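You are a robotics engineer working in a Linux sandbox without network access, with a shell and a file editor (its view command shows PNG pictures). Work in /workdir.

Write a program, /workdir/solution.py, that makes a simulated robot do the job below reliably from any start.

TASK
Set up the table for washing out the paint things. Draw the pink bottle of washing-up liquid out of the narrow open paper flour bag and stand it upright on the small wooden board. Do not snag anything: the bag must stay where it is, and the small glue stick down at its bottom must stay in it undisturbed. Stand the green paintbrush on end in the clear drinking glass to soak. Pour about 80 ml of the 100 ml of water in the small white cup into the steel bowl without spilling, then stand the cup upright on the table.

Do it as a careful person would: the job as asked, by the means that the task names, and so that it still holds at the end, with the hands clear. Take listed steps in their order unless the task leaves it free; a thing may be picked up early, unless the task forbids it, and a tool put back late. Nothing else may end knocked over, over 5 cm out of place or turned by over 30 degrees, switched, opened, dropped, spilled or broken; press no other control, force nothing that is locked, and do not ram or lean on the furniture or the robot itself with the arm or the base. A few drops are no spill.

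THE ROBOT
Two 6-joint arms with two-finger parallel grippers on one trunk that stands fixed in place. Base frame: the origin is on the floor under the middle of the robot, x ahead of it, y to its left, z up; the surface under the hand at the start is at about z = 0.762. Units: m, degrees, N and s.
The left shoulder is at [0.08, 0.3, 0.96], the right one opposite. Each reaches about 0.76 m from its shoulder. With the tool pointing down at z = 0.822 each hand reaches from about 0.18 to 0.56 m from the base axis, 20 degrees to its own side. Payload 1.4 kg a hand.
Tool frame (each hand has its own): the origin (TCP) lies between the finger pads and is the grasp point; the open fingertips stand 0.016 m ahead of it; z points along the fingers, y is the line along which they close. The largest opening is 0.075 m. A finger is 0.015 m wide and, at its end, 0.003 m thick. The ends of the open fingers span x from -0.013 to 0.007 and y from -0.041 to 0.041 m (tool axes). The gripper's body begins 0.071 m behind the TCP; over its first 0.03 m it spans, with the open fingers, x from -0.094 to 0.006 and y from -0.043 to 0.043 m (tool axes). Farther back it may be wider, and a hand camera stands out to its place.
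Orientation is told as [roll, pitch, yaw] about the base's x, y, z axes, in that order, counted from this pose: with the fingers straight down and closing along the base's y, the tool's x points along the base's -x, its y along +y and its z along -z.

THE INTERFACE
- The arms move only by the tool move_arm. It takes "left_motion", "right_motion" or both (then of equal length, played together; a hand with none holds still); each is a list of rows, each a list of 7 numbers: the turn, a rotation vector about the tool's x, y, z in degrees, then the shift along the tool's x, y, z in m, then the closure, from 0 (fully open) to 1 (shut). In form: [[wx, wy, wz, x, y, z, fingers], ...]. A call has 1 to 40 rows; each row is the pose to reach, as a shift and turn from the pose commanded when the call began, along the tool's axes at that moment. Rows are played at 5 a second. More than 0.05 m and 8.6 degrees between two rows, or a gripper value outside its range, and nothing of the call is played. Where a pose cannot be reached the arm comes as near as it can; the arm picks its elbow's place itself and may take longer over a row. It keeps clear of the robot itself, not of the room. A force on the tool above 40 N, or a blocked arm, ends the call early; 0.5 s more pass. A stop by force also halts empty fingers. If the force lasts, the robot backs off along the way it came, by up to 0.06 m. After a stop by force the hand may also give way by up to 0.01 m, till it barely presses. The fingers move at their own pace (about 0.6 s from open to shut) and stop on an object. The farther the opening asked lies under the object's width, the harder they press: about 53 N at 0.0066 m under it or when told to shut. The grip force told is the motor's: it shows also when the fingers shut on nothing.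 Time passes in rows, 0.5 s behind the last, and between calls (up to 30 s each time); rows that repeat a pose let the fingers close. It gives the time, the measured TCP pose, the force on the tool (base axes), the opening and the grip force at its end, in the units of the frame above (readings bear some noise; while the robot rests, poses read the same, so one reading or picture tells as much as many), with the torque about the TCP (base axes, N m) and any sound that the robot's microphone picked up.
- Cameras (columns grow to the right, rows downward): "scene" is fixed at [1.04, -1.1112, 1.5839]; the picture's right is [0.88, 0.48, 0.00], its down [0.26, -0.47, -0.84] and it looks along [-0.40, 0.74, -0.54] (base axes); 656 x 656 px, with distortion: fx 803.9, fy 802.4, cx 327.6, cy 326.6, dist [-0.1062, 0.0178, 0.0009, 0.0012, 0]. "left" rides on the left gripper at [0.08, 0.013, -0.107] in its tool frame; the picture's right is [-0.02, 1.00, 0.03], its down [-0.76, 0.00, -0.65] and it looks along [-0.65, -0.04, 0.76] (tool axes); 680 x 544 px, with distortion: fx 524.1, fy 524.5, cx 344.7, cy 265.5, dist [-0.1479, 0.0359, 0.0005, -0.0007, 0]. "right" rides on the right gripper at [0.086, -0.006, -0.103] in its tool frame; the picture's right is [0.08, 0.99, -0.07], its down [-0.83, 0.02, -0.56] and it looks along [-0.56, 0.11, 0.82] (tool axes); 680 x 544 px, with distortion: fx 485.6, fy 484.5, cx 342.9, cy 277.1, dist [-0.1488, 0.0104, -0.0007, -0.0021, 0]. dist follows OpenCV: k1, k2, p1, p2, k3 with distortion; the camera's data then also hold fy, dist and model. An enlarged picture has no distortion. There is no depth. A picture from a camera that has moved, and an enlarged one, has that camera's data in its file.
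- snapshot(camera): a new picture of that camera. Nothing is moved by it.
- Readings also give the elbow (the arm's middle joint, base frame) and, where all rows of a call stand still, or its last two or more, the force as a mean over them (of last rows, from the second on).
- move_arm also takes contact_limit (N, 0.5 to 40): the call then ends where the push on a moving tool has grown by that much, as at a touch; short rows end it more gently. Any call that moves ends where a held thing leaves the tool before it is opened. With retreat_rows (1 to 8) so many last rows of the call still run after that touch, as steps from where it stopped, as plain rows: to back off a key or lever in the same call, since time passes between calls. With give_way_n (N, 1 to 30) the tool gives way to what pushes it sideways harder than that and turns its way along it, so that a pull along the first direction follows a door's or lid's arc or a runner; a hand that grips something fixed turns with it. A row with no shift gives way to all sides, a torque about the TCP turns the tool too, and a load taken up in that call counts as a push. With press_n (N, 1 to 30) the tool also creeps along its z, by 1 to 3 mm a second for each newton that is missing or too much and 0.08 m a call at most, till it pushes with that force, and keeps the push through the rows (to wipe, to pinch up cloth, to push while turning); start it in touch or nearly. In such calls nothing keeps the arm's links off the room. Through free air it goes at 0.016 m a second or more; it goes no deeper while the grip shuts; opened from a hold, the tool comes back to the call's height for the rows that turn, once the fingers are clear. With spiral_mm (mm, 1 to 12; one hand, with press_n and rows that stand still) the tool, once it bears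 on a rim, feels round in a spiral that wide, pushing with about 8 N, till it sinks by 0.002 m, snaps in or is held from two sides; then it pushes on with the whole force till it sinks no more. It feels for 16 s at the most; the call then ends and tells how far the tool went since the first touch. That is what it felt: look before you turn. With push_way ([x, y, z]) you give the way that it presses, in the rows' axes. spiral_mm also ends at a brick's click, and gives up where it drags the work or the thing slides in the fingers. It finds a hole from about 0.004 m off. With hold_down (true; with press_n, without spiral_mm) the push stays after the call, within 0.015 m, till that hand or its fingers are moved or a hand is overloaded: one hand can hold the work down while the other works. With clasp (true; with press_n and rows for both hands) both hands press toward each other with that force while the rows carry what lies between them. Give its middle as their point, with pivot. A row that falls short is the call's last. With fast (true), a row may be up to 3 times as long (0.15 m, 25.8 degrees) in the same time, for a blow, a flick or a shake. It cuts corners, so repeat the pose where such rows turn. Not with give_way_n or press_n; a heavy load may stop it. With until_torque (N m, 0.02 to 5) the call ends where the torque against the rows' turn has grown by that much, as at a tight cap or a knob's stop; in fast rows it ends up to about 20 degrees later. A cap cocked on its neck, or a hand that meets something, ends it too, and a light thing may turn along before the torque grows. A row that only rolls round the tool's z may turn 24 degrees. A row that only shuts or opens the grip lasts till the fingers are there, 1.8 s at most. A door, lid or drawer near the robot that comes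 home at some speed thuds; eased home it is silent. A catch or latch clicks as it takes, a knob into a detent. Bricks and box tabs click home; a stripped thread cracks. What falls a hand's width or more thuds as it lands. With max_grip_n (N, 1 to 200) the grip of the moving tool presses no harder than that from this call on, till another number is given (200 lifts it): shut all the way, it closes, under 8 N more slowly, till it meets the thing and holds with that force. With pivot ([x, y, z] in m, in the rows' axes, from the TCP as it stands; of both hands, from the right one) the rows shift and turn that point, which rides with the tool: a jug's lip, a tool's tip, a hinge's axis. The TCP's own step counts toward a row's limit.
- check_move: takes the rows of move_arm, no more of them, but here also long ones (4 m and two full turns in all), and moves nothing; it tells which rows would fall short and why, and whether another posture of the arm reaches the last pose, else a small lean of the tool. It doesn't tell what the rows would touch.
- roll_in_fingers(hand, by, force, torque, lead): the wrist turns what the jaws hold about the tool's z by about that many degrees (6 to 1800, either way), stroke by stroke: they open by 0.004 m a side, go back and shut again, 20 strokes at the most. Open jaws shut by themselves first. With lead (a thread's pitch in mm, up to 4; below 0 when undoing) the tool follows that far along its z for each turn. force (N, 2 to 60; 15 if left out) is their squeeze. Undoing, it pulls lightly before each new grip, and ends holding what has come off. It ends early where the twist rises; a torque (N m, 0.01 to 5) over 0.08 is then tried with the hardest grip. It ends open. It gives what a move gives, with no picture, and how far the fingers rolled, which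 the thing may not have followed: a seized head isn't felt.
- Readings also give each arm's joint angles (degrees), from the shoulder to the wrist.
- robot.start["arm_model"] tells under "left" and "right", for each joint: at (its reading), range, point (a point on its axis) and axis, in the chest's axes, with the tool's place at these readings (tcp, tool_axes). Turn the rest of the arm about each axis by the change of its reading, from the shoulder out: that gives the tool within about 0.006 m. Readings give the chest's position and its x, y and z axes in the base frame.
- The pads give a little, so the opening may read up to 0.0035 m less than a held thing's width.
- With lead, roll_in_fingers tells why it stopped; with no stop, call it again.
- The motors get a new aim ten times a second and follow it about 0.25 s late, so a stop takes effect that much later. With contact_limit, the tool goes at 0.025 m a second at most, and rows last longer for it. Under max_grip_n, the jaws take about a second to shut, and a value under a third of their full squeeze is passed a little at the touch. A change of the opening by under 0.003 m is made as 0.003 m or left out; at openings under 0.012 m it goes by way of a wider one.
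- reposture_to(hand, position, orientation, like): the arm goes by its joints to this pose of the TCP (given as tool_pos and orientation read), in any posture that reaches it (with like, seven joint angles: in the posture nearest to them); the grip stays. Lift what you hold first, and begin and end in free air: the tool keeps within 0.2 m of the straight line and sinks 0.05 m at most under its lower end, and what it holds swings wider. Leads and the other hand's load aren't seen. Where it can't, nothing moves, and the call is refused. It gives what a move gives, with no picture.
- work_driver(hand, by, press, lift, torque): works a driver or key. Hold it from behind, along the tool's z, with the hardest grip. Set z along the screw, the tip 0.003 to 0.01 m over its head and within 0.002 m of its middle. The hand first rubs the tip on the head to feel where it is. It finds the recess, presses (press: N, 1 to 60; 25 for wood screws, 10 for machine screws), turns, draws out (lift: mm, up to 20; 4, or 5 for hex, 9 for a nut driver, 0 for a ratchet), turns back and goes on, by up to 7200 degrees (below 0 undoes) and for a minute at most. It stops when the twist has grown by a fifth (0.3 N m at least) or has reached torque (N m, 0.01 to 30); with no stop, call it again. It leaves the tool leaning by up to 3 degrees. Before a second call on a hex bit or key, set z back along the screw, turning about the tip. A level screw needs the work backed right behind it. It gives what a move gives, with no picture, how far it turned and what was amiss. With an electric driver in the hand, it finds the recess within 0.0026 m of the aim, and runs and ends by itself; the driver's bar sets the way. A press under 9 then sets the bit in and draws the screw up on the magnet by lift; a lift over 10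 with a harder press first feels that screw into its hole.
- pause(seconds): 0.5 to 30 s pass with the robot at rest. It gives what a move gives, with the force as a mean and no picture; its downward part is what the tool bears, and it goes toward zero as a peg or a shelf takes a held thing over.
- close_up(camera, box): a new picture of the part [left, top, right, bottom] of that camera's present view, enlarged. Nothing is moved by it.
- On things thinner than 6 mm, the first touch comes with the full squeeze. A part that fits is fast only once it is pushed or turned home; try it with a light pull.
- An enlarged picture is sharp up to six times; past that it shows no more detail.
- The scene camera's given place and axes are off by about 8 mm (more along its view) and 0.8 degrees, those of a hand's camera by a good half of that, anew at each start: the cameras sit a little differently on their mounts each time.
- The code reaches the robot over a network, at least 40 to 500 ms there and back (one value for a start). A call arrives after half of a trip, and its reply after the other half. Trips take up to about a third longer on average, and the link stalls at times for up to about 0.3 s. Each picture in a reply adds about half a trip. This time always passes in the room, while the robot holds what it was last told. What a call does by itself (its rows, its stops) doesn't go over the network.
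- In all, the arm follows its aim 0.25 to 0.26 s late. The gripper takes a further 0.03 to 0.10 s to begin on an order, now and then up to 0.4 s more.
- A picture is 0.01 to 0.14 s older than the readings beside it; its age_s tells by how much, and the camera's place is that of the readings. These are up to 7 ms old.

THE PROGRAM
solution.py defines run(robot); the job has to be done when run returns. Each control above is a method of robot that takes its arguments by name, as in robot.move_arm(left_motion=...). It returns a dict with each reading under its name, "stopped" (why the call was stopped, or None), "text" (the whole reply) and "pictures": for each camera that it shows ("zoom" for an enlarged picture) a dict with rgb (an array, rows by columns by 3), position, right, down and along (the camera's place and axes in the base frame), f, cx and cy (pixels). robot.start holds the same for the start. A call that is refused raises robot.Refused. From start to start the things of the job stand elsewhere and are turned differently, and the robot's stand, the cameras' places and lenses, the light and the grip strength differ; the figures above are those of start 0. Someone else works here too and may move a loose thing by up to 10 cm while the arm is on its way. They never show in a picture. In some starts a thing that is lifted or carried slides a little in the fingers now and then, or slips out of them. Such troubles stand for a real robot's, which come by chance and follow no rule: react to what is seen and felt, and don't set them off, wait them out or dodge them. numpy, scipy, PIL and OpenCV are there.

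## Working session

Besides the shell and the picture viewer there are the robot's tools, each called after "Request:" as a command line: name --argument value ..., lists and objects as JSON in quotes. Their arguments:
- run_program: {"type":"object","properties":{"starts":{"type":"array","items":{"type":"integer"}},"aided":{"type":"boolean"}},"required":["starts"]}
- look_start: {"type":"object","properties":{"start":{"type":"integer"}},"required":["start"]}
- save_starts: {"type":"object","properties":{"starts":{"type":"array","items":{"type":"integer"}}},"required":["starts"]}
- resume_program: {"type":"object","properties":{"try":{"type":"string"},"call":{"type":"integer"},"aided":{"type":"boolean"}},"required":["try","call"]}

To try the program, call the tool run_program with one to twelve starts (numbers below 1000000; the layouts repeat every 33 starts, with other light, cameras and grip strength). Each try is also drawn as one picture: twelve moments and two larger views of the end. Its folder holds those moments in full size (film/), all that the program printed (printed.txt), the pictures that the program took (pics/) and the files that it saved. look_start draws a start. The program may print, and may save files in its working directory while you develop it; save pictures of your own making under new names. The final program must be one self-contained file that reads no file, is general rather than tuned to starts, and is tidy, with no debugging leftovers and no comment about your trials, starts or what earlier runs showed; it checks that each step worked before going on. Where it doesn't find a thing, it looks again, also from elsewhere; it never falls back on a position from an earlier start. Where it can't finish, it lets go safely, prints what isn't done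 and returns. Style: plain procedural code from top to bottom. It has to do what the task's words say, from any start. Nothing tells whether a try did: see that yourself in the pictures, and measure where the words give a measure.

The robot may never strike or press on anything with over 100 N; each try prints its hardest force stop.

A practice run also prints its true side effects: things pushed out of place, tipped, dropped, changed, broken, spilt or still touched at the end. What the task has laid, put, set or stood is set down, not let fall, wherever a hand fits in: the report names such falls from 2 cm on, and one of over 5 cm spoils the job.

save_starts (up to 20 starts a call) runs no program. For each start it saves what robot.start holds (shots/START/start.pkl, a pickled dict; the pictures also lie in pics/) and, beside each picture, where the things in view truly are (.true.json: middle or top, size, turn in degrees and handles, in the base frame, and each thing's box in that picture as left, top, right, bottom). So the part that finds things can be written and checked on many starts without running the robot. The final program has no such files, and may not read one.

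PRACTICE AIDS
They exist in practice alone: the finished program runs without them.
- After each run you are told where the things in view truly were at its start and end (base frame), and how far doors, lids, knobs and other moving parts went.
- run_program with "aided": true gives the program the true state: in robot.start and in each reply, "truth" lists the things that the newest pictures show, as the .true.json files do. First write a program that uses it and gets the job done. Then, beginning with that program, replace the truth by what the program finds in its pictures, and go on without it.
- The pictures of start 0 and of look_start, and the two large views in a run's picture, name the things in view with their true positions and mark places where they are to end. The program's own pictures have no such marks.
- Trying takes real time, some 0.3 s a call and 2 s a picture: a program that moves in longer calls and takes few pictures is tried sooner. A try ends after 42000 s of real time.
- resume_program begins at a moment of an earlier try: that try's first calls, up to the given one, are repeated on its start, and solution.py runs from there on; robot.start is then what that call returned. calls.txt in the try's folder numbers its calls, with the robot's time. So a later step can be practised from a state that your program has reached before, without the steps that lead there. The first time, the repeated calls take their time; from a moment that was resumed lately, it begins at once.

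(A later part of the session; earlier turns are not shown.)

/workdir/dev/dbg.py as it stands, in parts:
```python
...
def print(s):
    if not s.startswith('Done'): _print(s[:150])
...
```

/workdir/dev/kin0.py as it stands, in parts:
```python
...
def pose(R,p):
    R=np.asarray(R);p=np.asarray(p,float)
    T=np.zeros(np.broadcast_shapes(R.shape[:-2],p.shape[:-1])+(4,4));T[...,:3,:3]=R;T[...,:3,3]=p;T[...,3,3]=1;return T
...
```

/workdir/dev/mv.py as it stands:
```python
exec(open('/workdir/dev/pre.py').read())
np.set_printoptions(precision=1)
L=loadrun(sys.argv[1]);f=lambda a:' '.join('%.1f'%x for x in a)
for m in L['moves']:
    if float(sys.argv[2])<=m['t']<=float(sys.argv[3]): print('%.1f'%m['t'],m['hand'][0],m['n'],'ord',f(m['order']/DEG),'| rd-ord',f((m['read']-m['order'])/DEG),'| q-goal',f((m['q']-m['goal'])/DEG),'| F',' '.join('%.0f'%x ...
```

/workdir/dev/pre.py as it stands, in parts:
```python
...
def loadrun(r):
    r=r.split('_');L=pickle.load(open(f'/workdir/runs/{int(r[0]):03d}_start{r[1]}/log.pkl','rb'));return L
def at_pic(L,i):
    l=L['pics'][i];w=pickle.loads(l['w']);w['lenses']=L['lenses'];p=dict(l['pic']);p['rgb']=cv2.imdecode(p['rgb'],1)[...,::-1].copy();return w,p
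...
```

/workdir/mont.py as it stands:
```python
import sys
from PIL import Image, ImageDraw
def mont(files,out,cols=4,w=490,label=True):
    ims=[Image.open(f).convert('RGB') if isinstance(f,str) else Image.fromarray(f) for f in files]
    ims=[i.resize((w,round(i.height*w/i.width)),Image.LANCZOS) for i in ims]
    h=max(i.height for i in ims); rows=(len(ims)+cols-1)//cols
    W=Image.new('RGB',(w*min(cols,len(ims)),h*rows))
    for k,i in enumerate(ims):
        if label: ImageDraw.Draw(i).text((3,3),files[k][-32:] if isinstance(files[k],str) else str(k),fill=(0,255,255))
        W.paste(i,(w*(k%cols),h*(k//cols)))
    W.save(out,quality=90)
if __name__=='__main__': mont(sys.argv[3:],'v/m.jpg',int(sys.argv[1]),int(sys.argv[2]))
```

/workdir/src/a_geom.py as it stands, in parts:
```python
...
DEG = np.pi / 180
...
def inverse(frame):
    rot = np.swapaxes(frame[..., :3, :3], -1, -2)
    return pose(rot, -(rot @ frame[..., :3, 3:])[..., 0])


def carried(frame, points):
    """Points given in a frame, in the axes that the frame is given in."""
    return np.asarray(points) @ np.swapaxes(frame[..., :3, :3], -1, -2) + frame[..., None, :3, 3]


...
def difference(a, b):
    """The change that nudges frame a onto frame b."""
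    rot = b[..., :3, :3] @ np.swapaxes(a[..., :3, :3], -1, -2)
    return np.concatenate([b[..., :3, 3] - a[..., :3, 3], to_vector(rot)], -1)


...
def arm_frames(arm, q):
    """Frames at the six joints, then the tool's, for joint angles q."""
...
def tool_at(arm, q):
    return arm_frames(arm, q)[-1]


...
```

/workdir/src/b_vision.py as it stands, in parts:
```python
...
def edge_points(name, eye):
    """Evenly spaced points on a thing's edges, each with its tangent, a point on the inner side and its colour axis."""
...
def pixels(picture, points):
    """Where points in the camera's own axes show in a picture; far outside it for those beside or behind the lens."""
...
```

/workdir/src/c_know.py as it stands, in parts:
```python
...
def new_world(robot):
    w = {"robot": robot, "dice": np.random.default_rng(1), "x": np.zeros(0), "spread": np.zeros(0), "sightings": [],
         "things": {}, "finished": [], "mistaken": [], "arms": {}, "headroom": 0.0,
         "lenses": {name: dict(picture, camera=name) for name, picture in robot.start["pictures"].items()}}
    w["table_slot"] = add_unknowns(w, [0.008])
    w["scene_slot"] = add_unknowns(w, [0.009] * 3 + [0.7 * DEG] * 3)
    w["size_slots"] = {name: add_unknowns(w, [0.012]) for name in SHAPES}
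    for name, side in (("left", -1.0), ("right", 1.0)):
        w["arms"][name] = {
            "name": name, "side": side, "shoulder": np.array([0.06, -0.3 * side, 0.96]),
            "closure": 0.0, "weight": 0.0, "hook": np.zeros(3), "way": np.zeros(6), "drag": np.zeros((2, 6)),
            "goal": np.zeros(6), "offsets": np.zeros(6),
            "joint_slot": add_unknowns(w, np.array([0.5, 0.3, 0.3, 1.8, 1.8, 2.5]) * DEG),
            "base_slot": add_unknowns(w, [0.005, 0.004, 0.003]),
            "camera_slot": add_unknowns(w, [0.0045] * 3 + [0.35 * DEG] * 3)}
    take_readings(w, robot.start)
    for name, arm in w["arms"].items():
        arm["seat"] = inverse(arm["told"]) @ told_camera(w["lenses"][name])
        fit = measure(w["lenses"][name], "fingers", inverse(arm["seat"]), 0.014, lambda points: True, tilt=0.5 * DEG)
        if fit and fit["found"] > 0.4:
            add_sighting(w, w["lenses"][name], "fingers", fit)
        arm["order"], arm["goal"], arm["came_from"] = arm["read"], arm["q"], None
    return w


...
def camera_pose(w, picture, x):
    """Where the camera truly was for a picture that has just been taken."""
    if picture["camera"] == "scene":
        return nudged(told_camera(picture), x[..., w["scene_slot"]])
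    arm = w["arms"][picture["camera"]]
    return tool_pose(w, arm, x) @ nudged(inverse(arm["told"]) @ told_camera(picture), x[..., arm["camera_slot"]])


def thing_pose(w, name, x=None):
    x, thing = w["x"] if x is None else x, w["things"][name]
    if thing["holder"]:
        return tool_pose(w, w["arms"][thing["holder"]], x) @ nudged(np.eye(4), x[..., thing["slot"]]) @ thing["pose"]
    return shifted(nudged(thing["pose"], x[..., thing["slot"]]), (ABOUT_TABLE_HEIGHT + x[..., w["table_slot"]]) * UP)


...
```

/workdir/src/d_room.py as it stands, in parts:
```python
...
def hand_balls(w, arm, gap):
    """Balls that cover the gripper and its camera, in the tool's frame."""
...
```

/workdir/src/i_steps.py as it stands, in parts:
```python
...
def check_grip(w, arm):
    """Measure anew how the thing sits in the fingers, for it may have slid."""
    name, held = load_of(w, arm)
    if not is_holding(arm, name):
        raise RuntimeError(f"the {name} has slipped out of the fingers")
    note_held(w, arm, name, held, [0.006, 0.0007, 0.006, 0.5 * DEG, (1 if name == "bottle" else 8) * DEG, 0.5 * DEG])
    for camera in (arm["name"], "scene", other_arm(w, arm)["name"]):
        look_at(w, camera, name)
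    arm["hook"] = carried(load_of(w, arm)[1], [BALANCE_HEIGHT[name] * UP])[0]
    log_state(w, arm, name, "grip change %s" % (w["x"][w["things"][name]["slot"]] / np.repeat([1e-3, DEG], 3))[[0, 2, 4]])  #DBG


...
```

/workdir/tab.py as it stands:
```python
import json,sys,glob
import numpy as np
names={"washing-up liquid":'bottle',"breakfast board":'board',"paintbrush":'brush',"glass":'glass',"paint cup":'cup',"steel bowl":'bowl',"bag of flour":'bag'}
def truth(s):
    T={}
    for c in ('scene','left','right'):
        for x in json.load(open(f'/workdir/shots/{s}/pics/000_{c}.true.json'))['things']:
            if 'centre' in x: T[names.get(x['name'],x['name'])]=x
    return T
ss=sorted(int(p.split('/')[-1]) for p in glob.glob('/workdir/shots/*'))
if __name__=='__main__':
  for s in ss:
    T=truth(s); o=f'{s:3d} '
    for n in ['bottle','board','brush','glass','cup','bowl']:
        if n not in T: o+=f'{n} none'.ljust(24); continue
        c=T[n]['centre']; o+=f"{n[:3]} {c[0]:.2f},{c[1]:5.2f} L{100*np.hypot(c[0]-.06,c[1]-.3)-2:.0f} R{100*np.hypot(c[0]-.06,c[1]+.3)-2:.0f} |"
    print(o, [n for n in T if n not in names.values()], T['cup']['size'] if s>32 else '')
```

View /workdir/v/m.jpg

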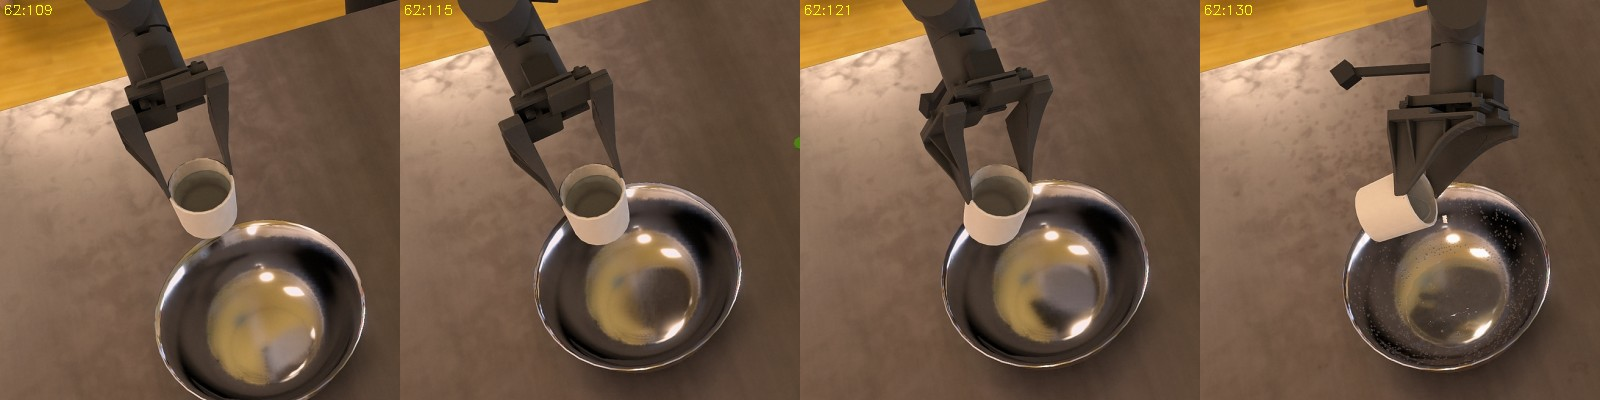

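```bash
cd /workdir && python3 - <<'E'
exec(open('/workdir/dev/pre.py').read())
for r in ('11_62','8_29','11_132','11_46'):
    L=loadrun(r);w,p=at_pic(L,3);D=[]
    for m in L['moves']:
        a=dict(w['arms'][m['hand']]);a['base']=pose(at=a['shoulder']);d=difference(tool_at(a,m['read']),m['told'])/np.repeat([1e-3,DEG],3);D.append(d)
    print(r,abs(np.array(D)).max(0))
E
for r in 11_62 8_29; do ./lg $r | grep -v "draw\|bag" | grep " err " | sed 's/\[[^]]*\] off/off/; s/off \[[^]]*\]//; s/gap [0-9.]*//; s/tilt.*//; s/grip change/gc/' | tr -s ' ' | tr '\n' ';'; echo; done; python3 dev/mv.py 11_62 235 266 | cut -d'|' -f1,4;  sed -n 1,20p dev/kin0.py | cut -c1-200
```

```text
11_62 [0.55 0.7  1.08 0.08 0.14 0.14]
8_29 [0.65 0.79 0.91 0.12 0.16 0.15]
11_132 [0.54 0.82 0.93 0.1  0.14 0.14]
11_46 [0.5  0.8  0.94 0.1  0.13 0.14]
168 at grip #54 err [ 6.4 4.6 -0.5] ;175 lifted #55 err [ 6.2 3.8 -0.7] ;175 gc #56 err [ 6.2 3.8 -0.7] ;187 down #57 err [ 5.5 4.5 -0.9] ;227 at grip #67 err [ 6.3 3. -0.6] ;234 lifted #68 err [6.5 2.6 0.8] ;234 gc #70 err [ 6.2 3.4 -0.2] ;246 gc #76 err [ -9.9 9.6 -14.4] ;253 gc #82 err [-13.5 11.1 -18.9] ;267 leaning #83 err [-15.3 14.9 -17.4] ;326 at grip #99 err [ 3.8 4.9 -1.6] ;338 lifted #100 err [ 1.1 4.1 -1.4] ;338 gc #103 err [ 3.8 4.4 -2.3] ;354 gc #109 err [3. 6.6 0.6] ;363 gc #115 err [-3. 15.4 4.5] ;375 gc #121 err [-2.3 16.5 5.1] ;388 gc #125 err [-2.6 15.4 5.1] ;396 gc #129 err [-2.8 17.6 4.1] ;404 poured 66.6 #130 err [-1.8 16.3 5. ] ;416 gc #134 err [-2.4 14. 5.3] ;422 gc #139 err [-2.2 14. 4.8] ;422 gc #142 err [-2.2 13.9 4.7] ;443 gc #163 err [-2.2 13.9 4.8] ;443 gc #166 err [-2.2 13.9 4.8] ;465 gc #187 err [-2.3 13.8 5. ] ;465 gc #190 err [-2.3 13.8 5. ] ;487 gc #211 err [-2.3 13.7 5. ] ;487 gc #214 err [-2.3 13.7 5. ] ;
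173 at grip #53 err [5.6 5.2 0.6] ;183 lifted #54 err [5.1 4.7 0.2] ;183 gc #56 err [ 4.3 4.2 -0.9] ;197 down #57 err [ 7.7 2.2 -1. ] ;238 at grip #67 err [ 6.2 2.9 -0.5] ;247 lifted #68 err [ 6.5 2.3 -1.1] ;247 gc #70 err [ 6.2 2.7 -0.8] ;267 gc #78 err [-2.2 8.8 -5. ] ;285 leaning #79 err [-5.5 12.4 -4.8] ;360 at grip #97 err [ 6.1 5.6 -1.2] ;374 down #98 err [ 6.2 4.9 -1.5] ;415 at grip #110 err [ 6.8 4.6 -0.7] ;427 lifted #111 err [ 6.2 4.1 -0.6] ;427 gc #114 err [ 6. 4.6 -1.4] ;427 gc #121 err [ 6. 4.7 -1.3] ;447 down #122 err [ 6.6 5. -1.4] ;498 at grip #134 err [ 6.6 4.7 -0.8] ;508 lifted #135 err [ 5.5 3.6 -0.7] ;508 gc #138 err [ 5.6 4.2 -1.4] ;525 gc #145 err [-6.1 23.1 8.5] ;537 gc #150 err [-4.8 22.8 8.2] ;547 gc #155 err [-6.3 22.5 8.1] ;559 gc #159 err [-7.2 23.6 9.6] ;569 poured 68.4 #160 err [-6.2 21.2 8. ] ;581 gc #163 err [-5.7 22.9 7.5] ;600 down #166 err [ 4.2 4.5 -0. ] ;
245.6 r 33 ord 13.0 62.7 45.9 -19.6 62.9 -0.7 | F 5 0 0 w0.1
252.8 r 11 ord 13.4 65.7 36.5 -13.2 63.5 -0.2 | F 3 1 1 w0.1
256.0 r 3 ord 13.5 66.5 33.4 -9.5 63.5 -0.1 | F -8 -2 -1 w0.1
257.1 r 2 ord 13.5 66.5 33.1 -9.4 63.5 0.4 | F -10 -3 -2 w0.1
260.7 r 14 ord 13.5 70.9 48.5 -28.9 63.6 0.4 | F -3 -2 2 w0.1
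261.8 r 2 ord 13.5 71.2 47.2 -28.9 63.1 0.0 | F -6 -2 1 w0.1
263.2 r 2 ord 13.5 71.2 47.0 -28.9 63.5 0.0 | F -15 -4 3 w0.1
import numpy as np, pickle, time, cv2
from scipy.spatial.transform import Rotation as Rot
SIDE={'left':-1.,'right':1.}
R0=np.diag([-1.,1,-1])
TCPW=np.array([0.044,0,0.1664])
LO=np.array([-148,-88,2,-88,2,-118.]);HI=np.array([173,118,175,88,178,118.])
def rot(ax,a): return Rot.from_euler(ax,a,degrees=True).as_matrix()
def pose(R,p):
    R=np.asarray(R);p=np.asarray(p,float)
    T=np.zeros(np.broadcast_shapes(R.shape[:-2],p.shape[:-1])+(4,4));T[...,:3,:3]=R;T[...,:3,3]=p;T[...,3,3]=1;return T
def fk(h,q):
    s=SIDE[h];q=np.asarray(q,float)
    a2=np.radians(q[1]);a3=a2+np.radians(q[2]);a4=a3+np.radians(q[3])
    r=.02+.264*np.sin(a2)+.245*np.sin(a3)-.06*np.cos(a3)+.0739*np.sin(a4)
    z=.96+.264*np.cos(a2)+.245*np.cos(a3)+.06*np.sin(a3)+.0739*np.cos(a4)
    R=rot('z',s*q[0])@rot('y',np.degrees(a4))@rot('x',s*(q[4]-90))@rot('z',s*q[5])
    a=np.radians(s*q[0])
    return pose(R,np.array([.06+r*np.cos(a),-.3*s+r*np.sin(a),z])+R@TCPW)
def ik(h,T):
    s=SIDE[h];R=T[:3,:3];W=T[:3,3]-R@TCPW-[.06,-.3*s,.96]
```

```bash
cd /workdir && ./lg 11_62 234 268 all | grep -v "board\|bag\|bottle" | cut -c1-120 | sed 's/ misfit//g' | tr '\n' ';'; cat > dev/ova.py <<'E'
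exec(open('/workdir/dev/pre.py').read())
ims=[]
for s in sys.argv[3:]:
  r,ix=s.split(':');L=loadrun(r)
  for i in map(int,ix.split(',')):
    w,p=at_pic(L,i);im=p['rgb'];eye=inverse(camera_pose(w,p,w['x']))
    def dots(P,c):
        for a in pixels(p,carried(eye,P)): cv2.circle(im,tuple(np.round(a*8).astype(int).tolist()),12,c,-1,cv2.LINE_AA,3)
    for a in w['arms'].values():
        F=arm_frames(a,a['q']);dots(np.array([f[:3,3] for f in F]),(255,0,0));dots(carried(F[-1],hand_balls(w,a,a['gap'])[[0,1,2,3,-1],:3]),(0,255,0))
    for n in w['things']:
        fr=thing_pose(w,n);dots(carried(fr,edge_points(n,inverse(eye@fr)[:3,3])[0][::3]),(0,255,255))
    cv2.putText(im,f'{r}:{i}',(3,20),0,.7,(255,255,0));ims.append(im)
mont(ims,'/workdir/v/m.jpg',int(sys.argv[1]),int(sys.argv[2]),False)
E
python3 dev/ova.py 3 540 11_62:109,115,82
```

```text
234 lifted off [-1.1 1. 0.5 -0.1 0.1 0.1] gap 11.3 #68 err [6.5 2.6 0.8] tilt 18 0;234 . 69 scene brush 0.85 0 ;234 grip change [ 1. 0.6 -0.3] off [-1.1 1. 0.5 -0.1 0.1 0.1] gap 11.3 #70 err [ 6.2 3.4 -0.2] tilt 18 1;234 . 71 scene bowl 0.85 3 ;234 . 71 scene cup 0.85 2 ;234 . 71 scene glass 0.67 2 ;234 . 71 scene brush 0.82 1 ;246 . 73 scene glass 0.75 2 ;246 . 74 scene brush 0.82 13 ;246 . 75 left brush 0.82 25 REFUSED;246 grip change [15.7 -8.4 0.1] off [ 0.3 0.9 -2.3 0.1 0.4 -0. ] gap 11.3 #76 err [ -9.9 9.6 -14.4] tilt 89 90;246 AGAIN True glass [ 0. 0.2 -0.2];246 . 77 scene bowl 0.85 3 ;246 . 77 scene cup 0.86 1 ;246 . 77 scene glass 0.66 3 ;246 . 77 scene brush 0.83 1 ;253 . 79 scene glass 0.74 2 ;253 . 80 scene brush 0.82 2 ;253 . 81 left brush 0.80 38 REFUSED;253 grip change [ 5.5 -1.4 -0.4] off [-0.2 -1. 1.1 0.1 -0.1 -0.1] gap 11.3 #82 err [-13.5 11.1 -18.9] tilt 90 91;267 leaning off [-2.7 6. -2.2 -0.1 0.3 1. ] gap 11.3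 #83 err [-15.3 14.9 -17.4] tilt 97 93;
```

View /workdir/v/m.jpg

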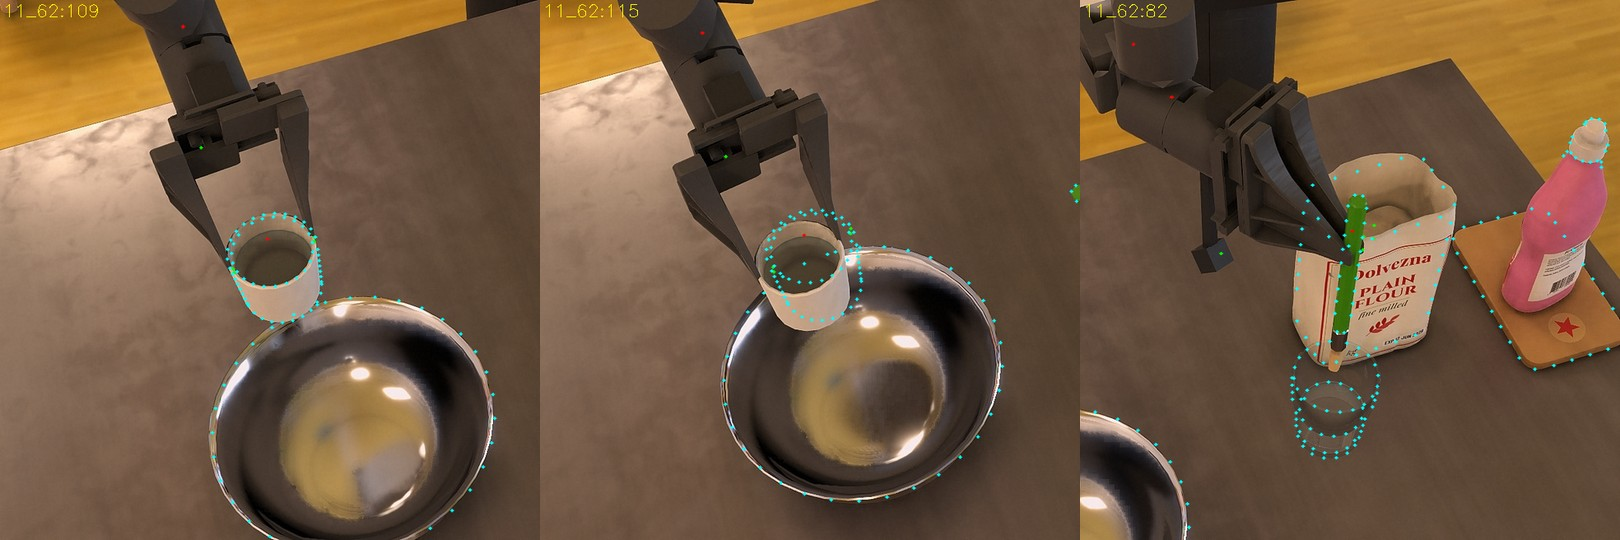

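```bash
cd /workdir && wc -l src/*.py dev/dbg.py && cat src/a_geom.py src/b_vision.py
```

```text
  179 src/a_geom.py
  281 src/b_vision.py
  192 src/c_know.py
  154 src/d_room.py
  151 src/e_look.py
  153 src/f_move.py
  139 src/g_find.py
  247 src/h_plan.py
  232 src/i_steps.py
  203 src/j_job.py
   54 dev/dbg.py
 1985 total
"""Set up the table for washing paint things: bottle onto the board, brush into the glass, water into the bowl."""
import cv2
import numpy as np
from scipy.spatial.transform import Rotation

# Lengths are in metres and angles in radians. A pose is a 4 x 4 matrix; most helpers also take stacks of them.
DEG = np.pi / 180
UP = np.array([0.0, 0.0, 1.0])


# ---------------------------------------------------------------- poses

def turn(axis, angle):
    """Rotation about the x (0), y (1) or z (2) axis."""
    angle = np.asarray(angle, float)
    i, j = (axis + 1) % 3, (axis + 2) % 3
    rot = np.zeros(angle.shape + (3, 3))
    rot[..., axis, axis] = 1
    rot[..., i, i] = rot[..., j, j] = np.cos(angle)
    rot[..., j, i] = np.sin(angle)
    rot[..., i, j] = -np.sin(angle)
    return rot


def from_vector(vector):
    vector = np.array(vector, float)
    return Rotation.from_rotvec(vector.reshape(-1, 3)).as_matrix().reshape(vector.shape + (3,))


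def to_vector(rot):
    return Rotation.from_matrix(rot.reshape(-1, 3, 3)).as_rotvec().reshape(rot.shape[:-1])


def pose(rot=np.eye(3), at=(0, 0, 0)):
    at = np.asarray(at, float)
    out = np.zeros(np.broadcast_shapes(rot.shape[:-2], at.shape[:-1]) + (4, 4))
    out[..., :3, :3], out[..., :3, 3], out[..., 3, 3] = rot, at, 1
    return out


def inverse(frame):
    rot = np.swapaxes(frame[..., :3, :3], -1, -2)
    return pose(rot, -(rot @ frame[..., :3, 3:])[..., 0])


def carried(frame, points):
    """Points given in a frame, in the axes that the frame is given in."""
    return np.asarray(points) @ np.swapaxes(frame[..., :3, :3], -1, -2) + frame[..., None, :3, 3]


def shifted(frame, by):
    return pose(frame[..., :3, :3], frame[..., :3, 3] + by)


def nudged(frame, change):
    """The frame shifted by change[:3] and turned about its own origin by change[3:]."""
    return pose(from_vector(change[..., 3:]) @ frame[..., :3, :3], frame[..., :3, 3] + change[..., :3])


def difference(a, b):
    """The change that nudges frame a onto frame b."""
    rot = b[..., :3, :3] @ np.swapaxes(a[..., :3, :3], -1, -2)
    return np.concatenate([b[..., :3, 3] - a[..., :3, 3], to_vector(rot)], -1)


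def xyz(x, y, z):
    return np.stack(np.broadcast_arrays(x, y, z), -1).astype(float)


def length(vector):
    return np.sqrt(np.einsum("...i,...i->...", vector, vector))


def unit(vector):
    return vector / (length(vector)[..., None] + 1e-12)


def heading(vector):
    return np.arctan2(vector[..., 1], vector[..., 0])


# ---------------------------------------------------------------- the arms

UPPER_ARM, FOREARM, ELBOW_CRANK, WRIST, SHOULDER_OUT = 0.264, 0.2522, 13.76 * DEG, 0.0739, 0.02
WRIST_TO_TCP = np.array([0.044, 0.0, 0.1664])
SHOULDER_LEAN = -0.89 * DEG
# The elbow is kept a little bent, for the arm wavers when it is stretched out.
JOINT_LOW = np.array([-148, -88, 24.5, -88, 2, -118]) * DEG
JOINT_HIGH = np.array([173, 118, 175, 88, 178, 118]) * DEG
WIDEST_GAP = 0.075

# The motors' stiffness (N m a radian) and friction, and how the joints give and rattle beyond what the motors read.
STIFFNESS = np.array([80.0, 80, 80, 10, 10, 10])
FRICTION = np.array([0.2, 0.03, 0.08, 0.25, 0.27, 0.27]) * DEG
FRICTION_PER_TORQUE = np.array([0, 0.075, 0.07, 0.11, 0.5, 0]) * DEG
GIVE = np.array([0, 0.05, 0.02, 0.33, 0.29, 0.3]) * DEG
PLAY = np.array([0.11, 0.11, 0.11, 0.13, 0.17, 0.0]) * DEG
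OWN_WEIGHT = np.array([0, 21.0, 15.5, 12.0, 8.0, 8.0])


def arm_frames(arm, q):
    """Frames at the six joints, then the tool's, for joint angles q."""
    side = arm["side"]
    steps = [(turn(2, side * q[..., 0]), [0, 0, 0]),
             (turn(1, q[..., 1]), [SHOULDER_OUT, 0, 0]),
             (turn(1, q[..., 2] - ELBOW_CRANK), [0, 0, UPPER_ARM]),
             (turn(1, q[..., 3] + ELBOW_CRANK), [0, 0, FOREARM]),
             (turn(0, side * (q[..., 4] - np.pi / 2)), [0, 0, WRIST]),
             (turn(2, side * q[..., 5]), [0, 0, 0]),
             (np.eye(3), WRIST_TO_TCP)]
    frames = [arm["base"]]
    for step in steps:
        frames.append(frames[-1] @ pose(*step))
    return frames[1:]


def tool_at(arm, q):
    return arm_frames(arm, q)[-1]


def joints_for(arm, tool):
    """Joint angles that give a tool pose, limits aside. Where the arm is too short, it is stretched toward the pose."""
    side, tool = arm["side"], inverse(arm["base"]) @ tool
    wrist = tool[..., :3, 3] - tool[..., :3, :3] @ WRIST_TO_TCP
    swing = heading(wrist)
    rot = turn(2, -swing) @ tool[..., :3, :3]
    pitch = (np.arctan2(rot[..., 0, 2], rot[..., 2, 2]) + 1) % (2 * np.pi) - 1
    out = length(wrist[..., :2]) - SHOULDER_OUT - WRIST * np.sin(pitch)
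    up = wrist[..., 2] - WRIST * np.cos(pitch)
    cosine = (out ** 2 + up ** 2 - UPPER_ARM ** 2 - FOREARM ** 2) / (2 * UPPER_ARM * FOREARM)
    bend = np.arccos(np.clip(cosine, -1, 0.978))
    lean = np.arctan2(out, up) - np.arctan2(FOREARM * np.sin(bend), UPPER_ARM + FOREARM * np.cos(bend))
    elbow = bend + ELBOW_CRANK
    return np.stack([side * swing, lean, elbow, pitch - lean - elbow,
                     np.pi / 2 - side * np.arcsin(np.clip(rot[..., 1, 2], -1, 1)),
                     side * np.arctan2(rot[..., 1, 0], rot[..., 1, 1])], -1)


def joint_room(arm, q):
    """The least angle left to any joint limit; negative where the posture can't be had."""
    low, high = JOINT_LOW + np.maximum(arm["offsets"], 0), JOINT_HIGH + np.minimum(arm["offsets"], 0)
    return np.minimum(q - low, high - q).min(-1)


def room_at(arm, tools):
    """The joint room at tool poses, less a degree for each millimetre that the arm is too short."""
    q = joints_for(arm, tools)
    return joint_room(arm, q) - 1000 * DEG * length((tool_at(arm, q) - tools)[..., :3, 3])


def levers(arm, q, point):
    """Torque on each joint from one newton of weight hanging at a point of the tool."""
    frames = arm_frames(arm, q)
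    at = carried(frames[-1], [point])[..., 0, :]
    signs = [arm["side"], 1, 1, 1, arm["side"], arm["side"]]
    return np.stack([-sign * np.cross(frame[..., :3, axis], at - frame[..., :3, 3])[..., 2]
                     for frame, axis, sign in zip(frames, [2, 1, 1, 1, 0, 2], signs)], -1)


def torques(arm, q, weight):
    """Torque on each joint from the arm's own weight and a load."""
    return OWN_WEIGHT * levers(arm, q, [-0.033, 0, -0.095]) + np.asarray(weight)[..., None] * levers(arm, q, arm["hook"])


def friction(arm, q, weight):
    """By how much each motor trails its order."""
    return FRICTION + FRICTION_PER_TORQUE * abs(torques(arm, q, weight))


def bending(arm, q, way, weight):
    """By how much the joints lie beyond their motors."""
    torque = torques(arm, q, weight)
    rattle = np.where(np.arange(6) == 0, -way, np.tanh(torque / 0.1))
    return GIVE * torque + PLAY * rattle


def pointing(azimuth, pitch):
    """Tool axes with the fingers pitched below the horizontal, closing level, and the hand camera underneath."""
    return turn(2, azimuth) @ turn(1, np.pi / 2 + pitch)

# ---------------------------------------------------------------- the things' shapes

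# A thing's frame lies in the middle of its foot with z up; the brush's lies in its middle with x toward the bristles.
CUP_HEIGHT, CUP_TOP, CUP_FOOT, CUP_WALL, CUP_FLOOR = 0.060, 0.0338, 0.0305, 0.0033, 0.005
BOWL_HEIGHT, BOWL_TOP = 0.092, 0.1095
GLASS_HEIGHT, GLASS_TOP, GLASS_FLOOR = 0.096, 0.0377, 0.009
BOTTLE_HEIGHT, COLLAR_HEIGHT, COLLAR_RADIUS = 0.225, 0.203, 0.015
BOARD_HALF = np.array([0.055, 0.09, 0.006])
BAG_HALF, BAG_FLOOR = np.array([0.0605, 0.0405, 0.094]), 0.003
BRUSH_HALF, BRUSH_RADIUS = 0.101, 0.0065

# Colour axes along which a thing stands out from what is behind it; ANY takes every kind of edge.
ANY = np.zeros(3)
LIGHT = unit(np.array([1.0, 1.0, 1.0]))
GREEN = unit(np.array([-1.0, 1.6, -0.6]))
PINK = unit(np.array([0.7, -1.2, 0.5]))
WOOD = unit(np.array([1.0, 0.1, -1.0]))

# The step in colour at which an edge counts half, for the things whose edges are faint.
CONTRAST = {"glass": 5.0, "bottle": 11.0}


def arc(radius, z, middle=0.0, half=np.pi):
    angle = middle + np.linspace(-half, half, 49)
    return xyz(radius * np.cos(angle), radius * np.sin(angle), z)


def grazing(eye, radius, z, slope):
    """How far round from the eye's side a cone's wall turns out of sight."""
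    return np.arccos(np.clip((radius + slope * (eye[2] - z)) / (length(eye[:2]) + 1e-9), -1, 1))


def flanks(eye, low, high):
    """The two outline edges of a cone's wall between two (radius, z) rings."""
    half = grazing(eye, *low, (high[0] - low[0]) / (high[1] - low[1]))
    radius, z = np.array([low, high]).T
    angles = [heading(eye) - half, heading(eye) + half] if 0.1 < half < 3.0 else []
    return [xyz(radius * np.cos(a), radius * np.sin(a), z) for a in angles]


def cup_edges(eye):
    front, half = heading(eye), grazing(eye, CUP_FOOT, 0, (CUP_TOP - CUP_FOOT) / CUP_HEIGHT)
    middle, top = UP * CUP_HEIGHT / 2, UP * CUP_HEIGHT
    edges = [(line, middle, ANY) for line in flanks(eye, (CUP_FOOT, 0), (CUP_TOP, CUP_HEIGHT))]
    near, far = (front, half), (front + np.pi, np.pi - half)
    edges.append((arc(CUP_FOOT, 0, *(near if eye[2] > 0 else far)), middle, ANY))
    edges.append((arc(CUP_TOP, CUP_HEIGHT, *(far if eye[2] > CUP_HEIGHT else near)), middle, ANY))
    if eye[2] - CUP_HEIGHT > 0.1 * length(eye):
        edges.append((arc(CUP_TOP - CUP_WALL, CUP_HEIGHT), top, -LIGHT))
    return edges


def bowl_edges(eye):
    return [(arc(BOWL_TOP, BOWL_HEIGHT - 0.001), UP * BOWL_HEIGHT, ANY)]


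def glass_edges(eye):
    front, half = heading(eye), grazing(eye, 0.0285, 0, 0.055)
    lines = flanks(eye, (0.0353, 0.055), (GLASS_TOP, 0.094)) + flanks(eye, (0.0293, 0.005), (0.0315, 0.043))
    lines += [arc(0.0363, GLASS_HEIGHT), arc(0.0285, 0.042), arc(0.0281, 0.001, front, half),
              arc(0.027, GLASS_FLOOR, front, half)]
    return [(line, UP * 0.05, ANY) for line in lines]


def bottle_edges(eye):
    front, half = heading(eye), grazing(eye, COLLAR_RADIUS, 0, 0)
    cap = flanks(eye, (COLLAR_RADIUS, 0.196), (COLLAR_RADIUS, 0.208)) + flanks(eye, (0.0097, 0.215), (0.009, 0.222))
    edges = [(line, UP * 0.21, ANY) for line in cap + [arc(0.0083, 0.2237, front + np.pi, np.pi - half)]]
    edges.append((arc(COLLAR_RADIUS, 0.195, front, 0.8 * half), UP * 0.21, -PINK))
    neck = [flanks(eye, (0.0175, 0.175), (0.014, 0.188))]
    return edges + [(line, UP * 0.18, PINK) for lines in neck for line in lines]


def rounded(half_x, half_y, corner):
    """A rectangle with round corners, as a closed line and its outward directions."""
    angle = np.concatenate([np.linspace(k, k + 1, 6) for k in range(4)] + [[0.0]]) * np.pi / 2
    signs = np.repeat([[1, 1, 0], [-1, 1, 0], [-1, -1, 0], [1, -1, 0], [1, 1, 0]], [6, 6, 6, 6, 1], axis=0)
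    outward = xyz(np.cos(angle), np.sin(angle), 0)
    return signs * xyz(half_x - corner, half_y - corner, 0) + corner * outward, outward


def board_edges(eye):
    line, outward = rounded(BOARD_HALF[0], BOARD_HALF[1], 0.0155)
    line[:, 2] = np.where(((eye - line) * outward).sum(1) > 0, 0.0015, 0.0105)
    return [(line, UP * 0.006, WOOD)]


def bag_edges(eye):
    ring, outward = rounded(0.058, 0.037, 0.012)
    bearing = heading((ring - eye) @ turn(2, heading(-eye)))
    facing = ((eye - ring) * outward).sum(1) > 0
    lines = [ring[k] + xyz(0, 0, [0.025, 0.165]) for k in (bearing.argmin(), bearing.argmax()) if facing.any()]
    lines += [ring[k:k + 2] + 0.005 * UP for k in np.flatnonzero(facing[:-1] & facing[1:])]
    return [(line, UP * 0.1, ANY) for line in lines + [ring + 0.1815 * UP]]


def brush_edges(eye):
    side = unit(np.cross([1.0, 0, 0], eye))
    toward = np.cross(side, [1.0, 0, 0])
    across = np.linspace(-0.9, 0.9, 7)[:, None]
    near = BRUSH_RADIUS * (np.sin(across) * side + np.cos(across) * toward)
    edges = [(xyz([-0.097, 0.046], 0, 0) + s * BRUSH_RADIUS * side, 0 * UP, GREEN) for s in (-1, 1)]
    ends = [((near if eye[0] > -BRUSH_HALF else -near) + [-0.1, 0, 0], 0 * UP, GREEN),
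            (near + [0.049, 0, 0], 0 * UP, GREEN)]
    return edges + 3 * ends


def finger_edges(eye):
    """The outline of the wide open fingers, in the tool's frame."""
    outer = np.array([[0.006, 0.0396, 0.0145], [0.007, 0.0439, -0.0135], [0.007, 0.0554, -0.041]])
    inner = np.array([[0.005, 0.0375, 0.0161], [-0.0087, 0.0375, 0.0155], [-0.0422, 0.0379, -0.032]])
    return [(line * [1, s, 1], xyz(0.007, s * 0.0375, -0.02), ANY) for line in (outer, inner) for s in (-1, 1)]


# For each thing: its edges as seen from an eye, and the middle and radius of a ball that holds them.
SHAPES = {"cup": (cup_edges, [0, 0, 0.03], 0.045), "bowl": (bowl_edges, [0, 0, 0.09], 0.11),
          "glass": (glass_edges, [0, 0, 0.05], 0.06), "bottle": (bottle_edges, [0, 0, 0.195], 0.035),
          "board": (board_edges, [0, 0, 0.006], 0.105), "brush": (brush_edges, [-0.02, 0, 0], 0.085),
          "bag": (bag_edges, [0, 0, 0.1], 0.115), "fingers": (finger_edges, [0, 0, -0.01], 0.06)}


def edge_points(name, eye):
    """Evenly spaced points on a thing's edges, each with its tangent, a point on the inner side and its colour axis."""
    make, _, radius = SHAPES[name]
    parts = []
    for line, inside, colour in make(eye):
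        run = np.r_[0, np.cumsum(length(np.diff(line, axis=0)))]
        count = int(round(run[-1] / (radius / 16)))
        at = (np.arange(count) + 0.5) / max(count, 1) * run[-1]
        k = np.searchsorted(run, at)
        tangent = unit(line[k] - line[k - 1])
        parts.append(np.broadcast_arrays(line[k] + tangent * (at - run[k])[:, None], tangent, inside, colour))
    return np.concatenate(parts, 1)


# ---------------------------------------------------------------- measuring in pictures

def told_camera(picture):
    u, _, vt = np.linalg.svd(np.array([picture["right"], picture["down"], picture["along"]]).T)
    return pose(u @ vt, picture["position"])


def pixels(picture, points):
    """Where points in the camera's own axes show in a picture; far outside it for those beside or behind the lens."""
    depth = np.maximum(points[..., 2], 1e-4)
    x, y = points[..., 0] / depth, points[..., 1] / depth
    k1, k2, p1, p2, k3 = picture.get("dist", np.zeros(5))
    r = np.minimum(x * x + y * y, 1.5)
    gain = 1 + r * (k1 + r * (k2 + r * k3))
    skew = 2 * np.clip(p2 * x + p1 * y, -0.01, 0.01)
    return np.stack([picture["f"] * (x * (gain + skew) + p2 * r) + picture["cx"],
                     picture.get("fy", picture["f"]) * (y * (gain + skew) + p1 * r) + picture["cy"]], -1)


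def in_picture(picture, points, margin=3):
    at = pixels(picture, points)
    return ((at > margin) & (at < np.array(picture["rgb"].shape[1::-1]) - 1 - margin)).all(-1)


def sample(image, at):
    """The image's values at an array of (column, row) places."""
    count = at.size // 2
    rows = np.zeros((count // 256 + 1, 256, 2), np.float32)
    rows.reshape(-1, 2)[:count] = np.clip(at, -1e4, 1e4).reshape(-1, 2)
    out = cv2.remap(image, rows, None, cv2.INTER_LINEAR, borderMode=cv2.BORDER_REPLICATE)
    return out.reshape((-1,) + image.shape[2:])[:count].reshape(at.shape[:-1] + image.shape[2:])


def straight_view(picture, middle, radius, slack):
    """The part of a picture around a point as an ideal camera aimed at that point would show it."""
    along = unit(middle)
    right = unit(np.cross([0, 1.0, 0], along))
    axes = np.array([right, np.cross(along, right), along]).T
    focal = min(110 * length(middle) / radius, 1.2 * picture["f"])
    half = int(focal * np.tan(min(1.15 * (radius + slack) / length(middle), 0.95))) + 12
    grid = (np.arange(2 * half + 1) - half) / focal
    rgb = cv2.GaussianBlur(picture["rgb"].astype(np.float32), (0, 0), max(0.4 * picture["f"] / focal, 0.3))
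    image = sample(rgb, pixels(picture, xyz(grid[None], grid[:, None], 1) @ axes.T))
    return {"rgb": image, "f": focal, "cx": half, "cy": half, "axes": axes}


def slopes(image, blur):
    """The image's colour gradients along columns and rows, scaled to the height of a step."""
    smooth = cv2.GaussianBlur(image, (0, 0), blur)
    return [cv2.Sobel(smooth, cv2.CV_32F, *order, scale=0.31 * np.hypot(blur, 1.0)) for order in ((1, 0), (0, 1))]


def edge_strength(gradients, at, normal, colour, contrast):
    """0 to 1: how clearly an edge with this outward normal and colour shows at each place."""
    gx, gy = (sample(g, at) for g in gradients)
    across = gx * normal[..., :1] + gy * normal[..., 1:]
    along = gx * normal[..., 1:] - gy * normal[..., :1]
    coloured = colour.any(-1)
    step = np.where(coloured, np.maximum(-(across * colour).sum(-1), 0), length(across))
    skew = np.where(coloured, abs((along * colour).sum(-1)), length(along))
    step = np.maximum(step - 1.5 * skew, 0)
    return step / (step + contrast)


def outline_in(view, frame, model):
    """Pixel places and outward normals of a thing's edge points."""
    points, tangents, insides, _ = model
    at, ahead, inside = (pixels(view, carried(frame, p)) for p in (points, points + 1e-3 * tangents, insides))
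    normal = unit(ahead - at)[..., ::-1] * [1, -1]
    return at, normal * np.where(((at - inside) * normal).sum(-1) < 0, -1, 1)[..., None]


def best_shift(view, frame, model, middle, slack, contrast):
    """Slide a thing's outline over the view, at several distances, and give the pose where it fits best."""
    centre = carried(frame, [middle])[0]
    span = slack * view["f"] / centre[2]
    step = np.clip(span / 22, 1.5, 4.0)
    gradients = slopes(view["rgb"], 0.6 * step)
    grid = np.arange(-int(span / step), int(span / step) + 1) * step
    shifts = np.stack(np.meshgrid(grid, grid), -1).reshape(-1, 2)
    shifts = shifts[length(shifts) <= span + 1e-6].astype(np.float32)
    depths = int(min(0.6 * slack, 0.02) / centre[2] / 0.03)
    best = (-1.0, frame)
    for nearer in np.arange(-depths, depths + 1) * 0.03:
        trial = shifted(frame, -nearer * centre)
        at, normal = (a.astype(np.float32) for a in outline_in(view, trial, model))
        score = edge_strength(gradients, at + shifts[:, None], normal, model[3].astype(np.float32), contrast).mean(1)
        if score.max() > best[0]:
            best = (score.max(), shifted(trial, np.r_[shifts[score.argmax()], 0] * centre[2] * (1 - nearer) / view["f"]))
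    return best[1]


def measure(picture, name, guess, slack, unhidden, tilt=3 * DEG):
    """Fit a thing's edges near a guessed pose in the camera's axes.

    Gives the pose, the information matrix of a nudge to it, and the share of edge points that were found
    (less if those that run one way are missing); None if too little of the thing is in sight.
    """
    _, middle, radius = SHAPES[name]
    contrast = CONTRAST.get(name, 15.0)

    def in_sight(frame):
        model = edge_points(name, inverse(frame)[:3, 3])
        points = carried(frame, model[0])
        keep = in_picture(picture, points) & unhidden(points)
        return model[:, keep] if keep.mean() > 0.4 else None

    model = in_sight(guess)
    if model is None:
        return None
    view = straight_view(picture, carried(guess, [middle])[0], radius, slack)
    aim = pose(view["axes"])
    first = frame = best_shift(view, inverse(aim) @ guess, model, middle, slack, contrast)
    gradients = slopes(view["rgb"], 0.8)
    offsets = np.arange(-10, 10.1, 0.5)
    prior = np.diag(np.repeat([0.01 + 0.02 * length(guess[:3, 3]), tilt], 3) ** -2.0)
    to_middle = pose(at=middle)
    for width in (4.0, 3.0, 2.5, 2.0, 1.5, 1.2, 1.0, 1.0):
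        if width in (4.0, 2.0):
            model = in_sight(aim @ frame)
            if model is None:
                return None
        at, normal = outline_in(view, frame, model)
        strength = edge_strength(gradients, at[:, None] + offsets[:, None] * normal[:, None],
                                 normal[:, None], model[3][:, None], contrast)
        before, here, after = strength[:, :-2], strength[:, 1:-1], strength[:, 2:]
        peak_at = offsets[1:-1] + 0.25 * np.clip((after - before) / (2 * here - before - after + 1e-6), -1, 1)
        pull = ((here > before) & (here >= after)) * here ** 2 * np.exp(-0.5 * (peak_at / width) ** 2)
        miss = (pull * peak_at).sum(1) / (pull.sum(1) + 1e-9)
        weight = pull.sum(1) / (pull.sum(1) + 0.1)
        trials = nudged(frame @ to_middle, 1e-5 * np.eye(6)) @ inverse(to_middle)
        slope = ((pixels(view, carried(trials, model[0])) - at) * normal).sum(-1).T / 1e-5
        information = slope.T @ (weight[:, None] * slope) / (2.5 * width) ** 2
        drift = difference(first @ to_middle, frame @ to_middle)
        change = np.linalg.solve(information + prior, slope.T @ (weight * miss) / (2.5 * width) ** 2 - prior @ drift)
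        frame = nudged(frame @ to_middle, change) @ inverse(to_middle)
    both = np.kron(np.eye(2), view["axes"])
    spare = 3 * np.eye(2)
    by_direction = np.linalg.solve(normal.T @ normal + spare, normal.T @ (weight[:, None] * normal) + spare / 2)
    found = min(weight.mean(), 0.25 + np.linalg.eigvals(by_direction).real.min())
    return {"pose": aim @ frame, "information": both @ information @ both.T, "found": found,
            "mean": weight.mean(),  #DBG
            "dbg": (view, at, weight), "dbg2": (model, frame, normal, miss, slope),  #DBG
            }
```

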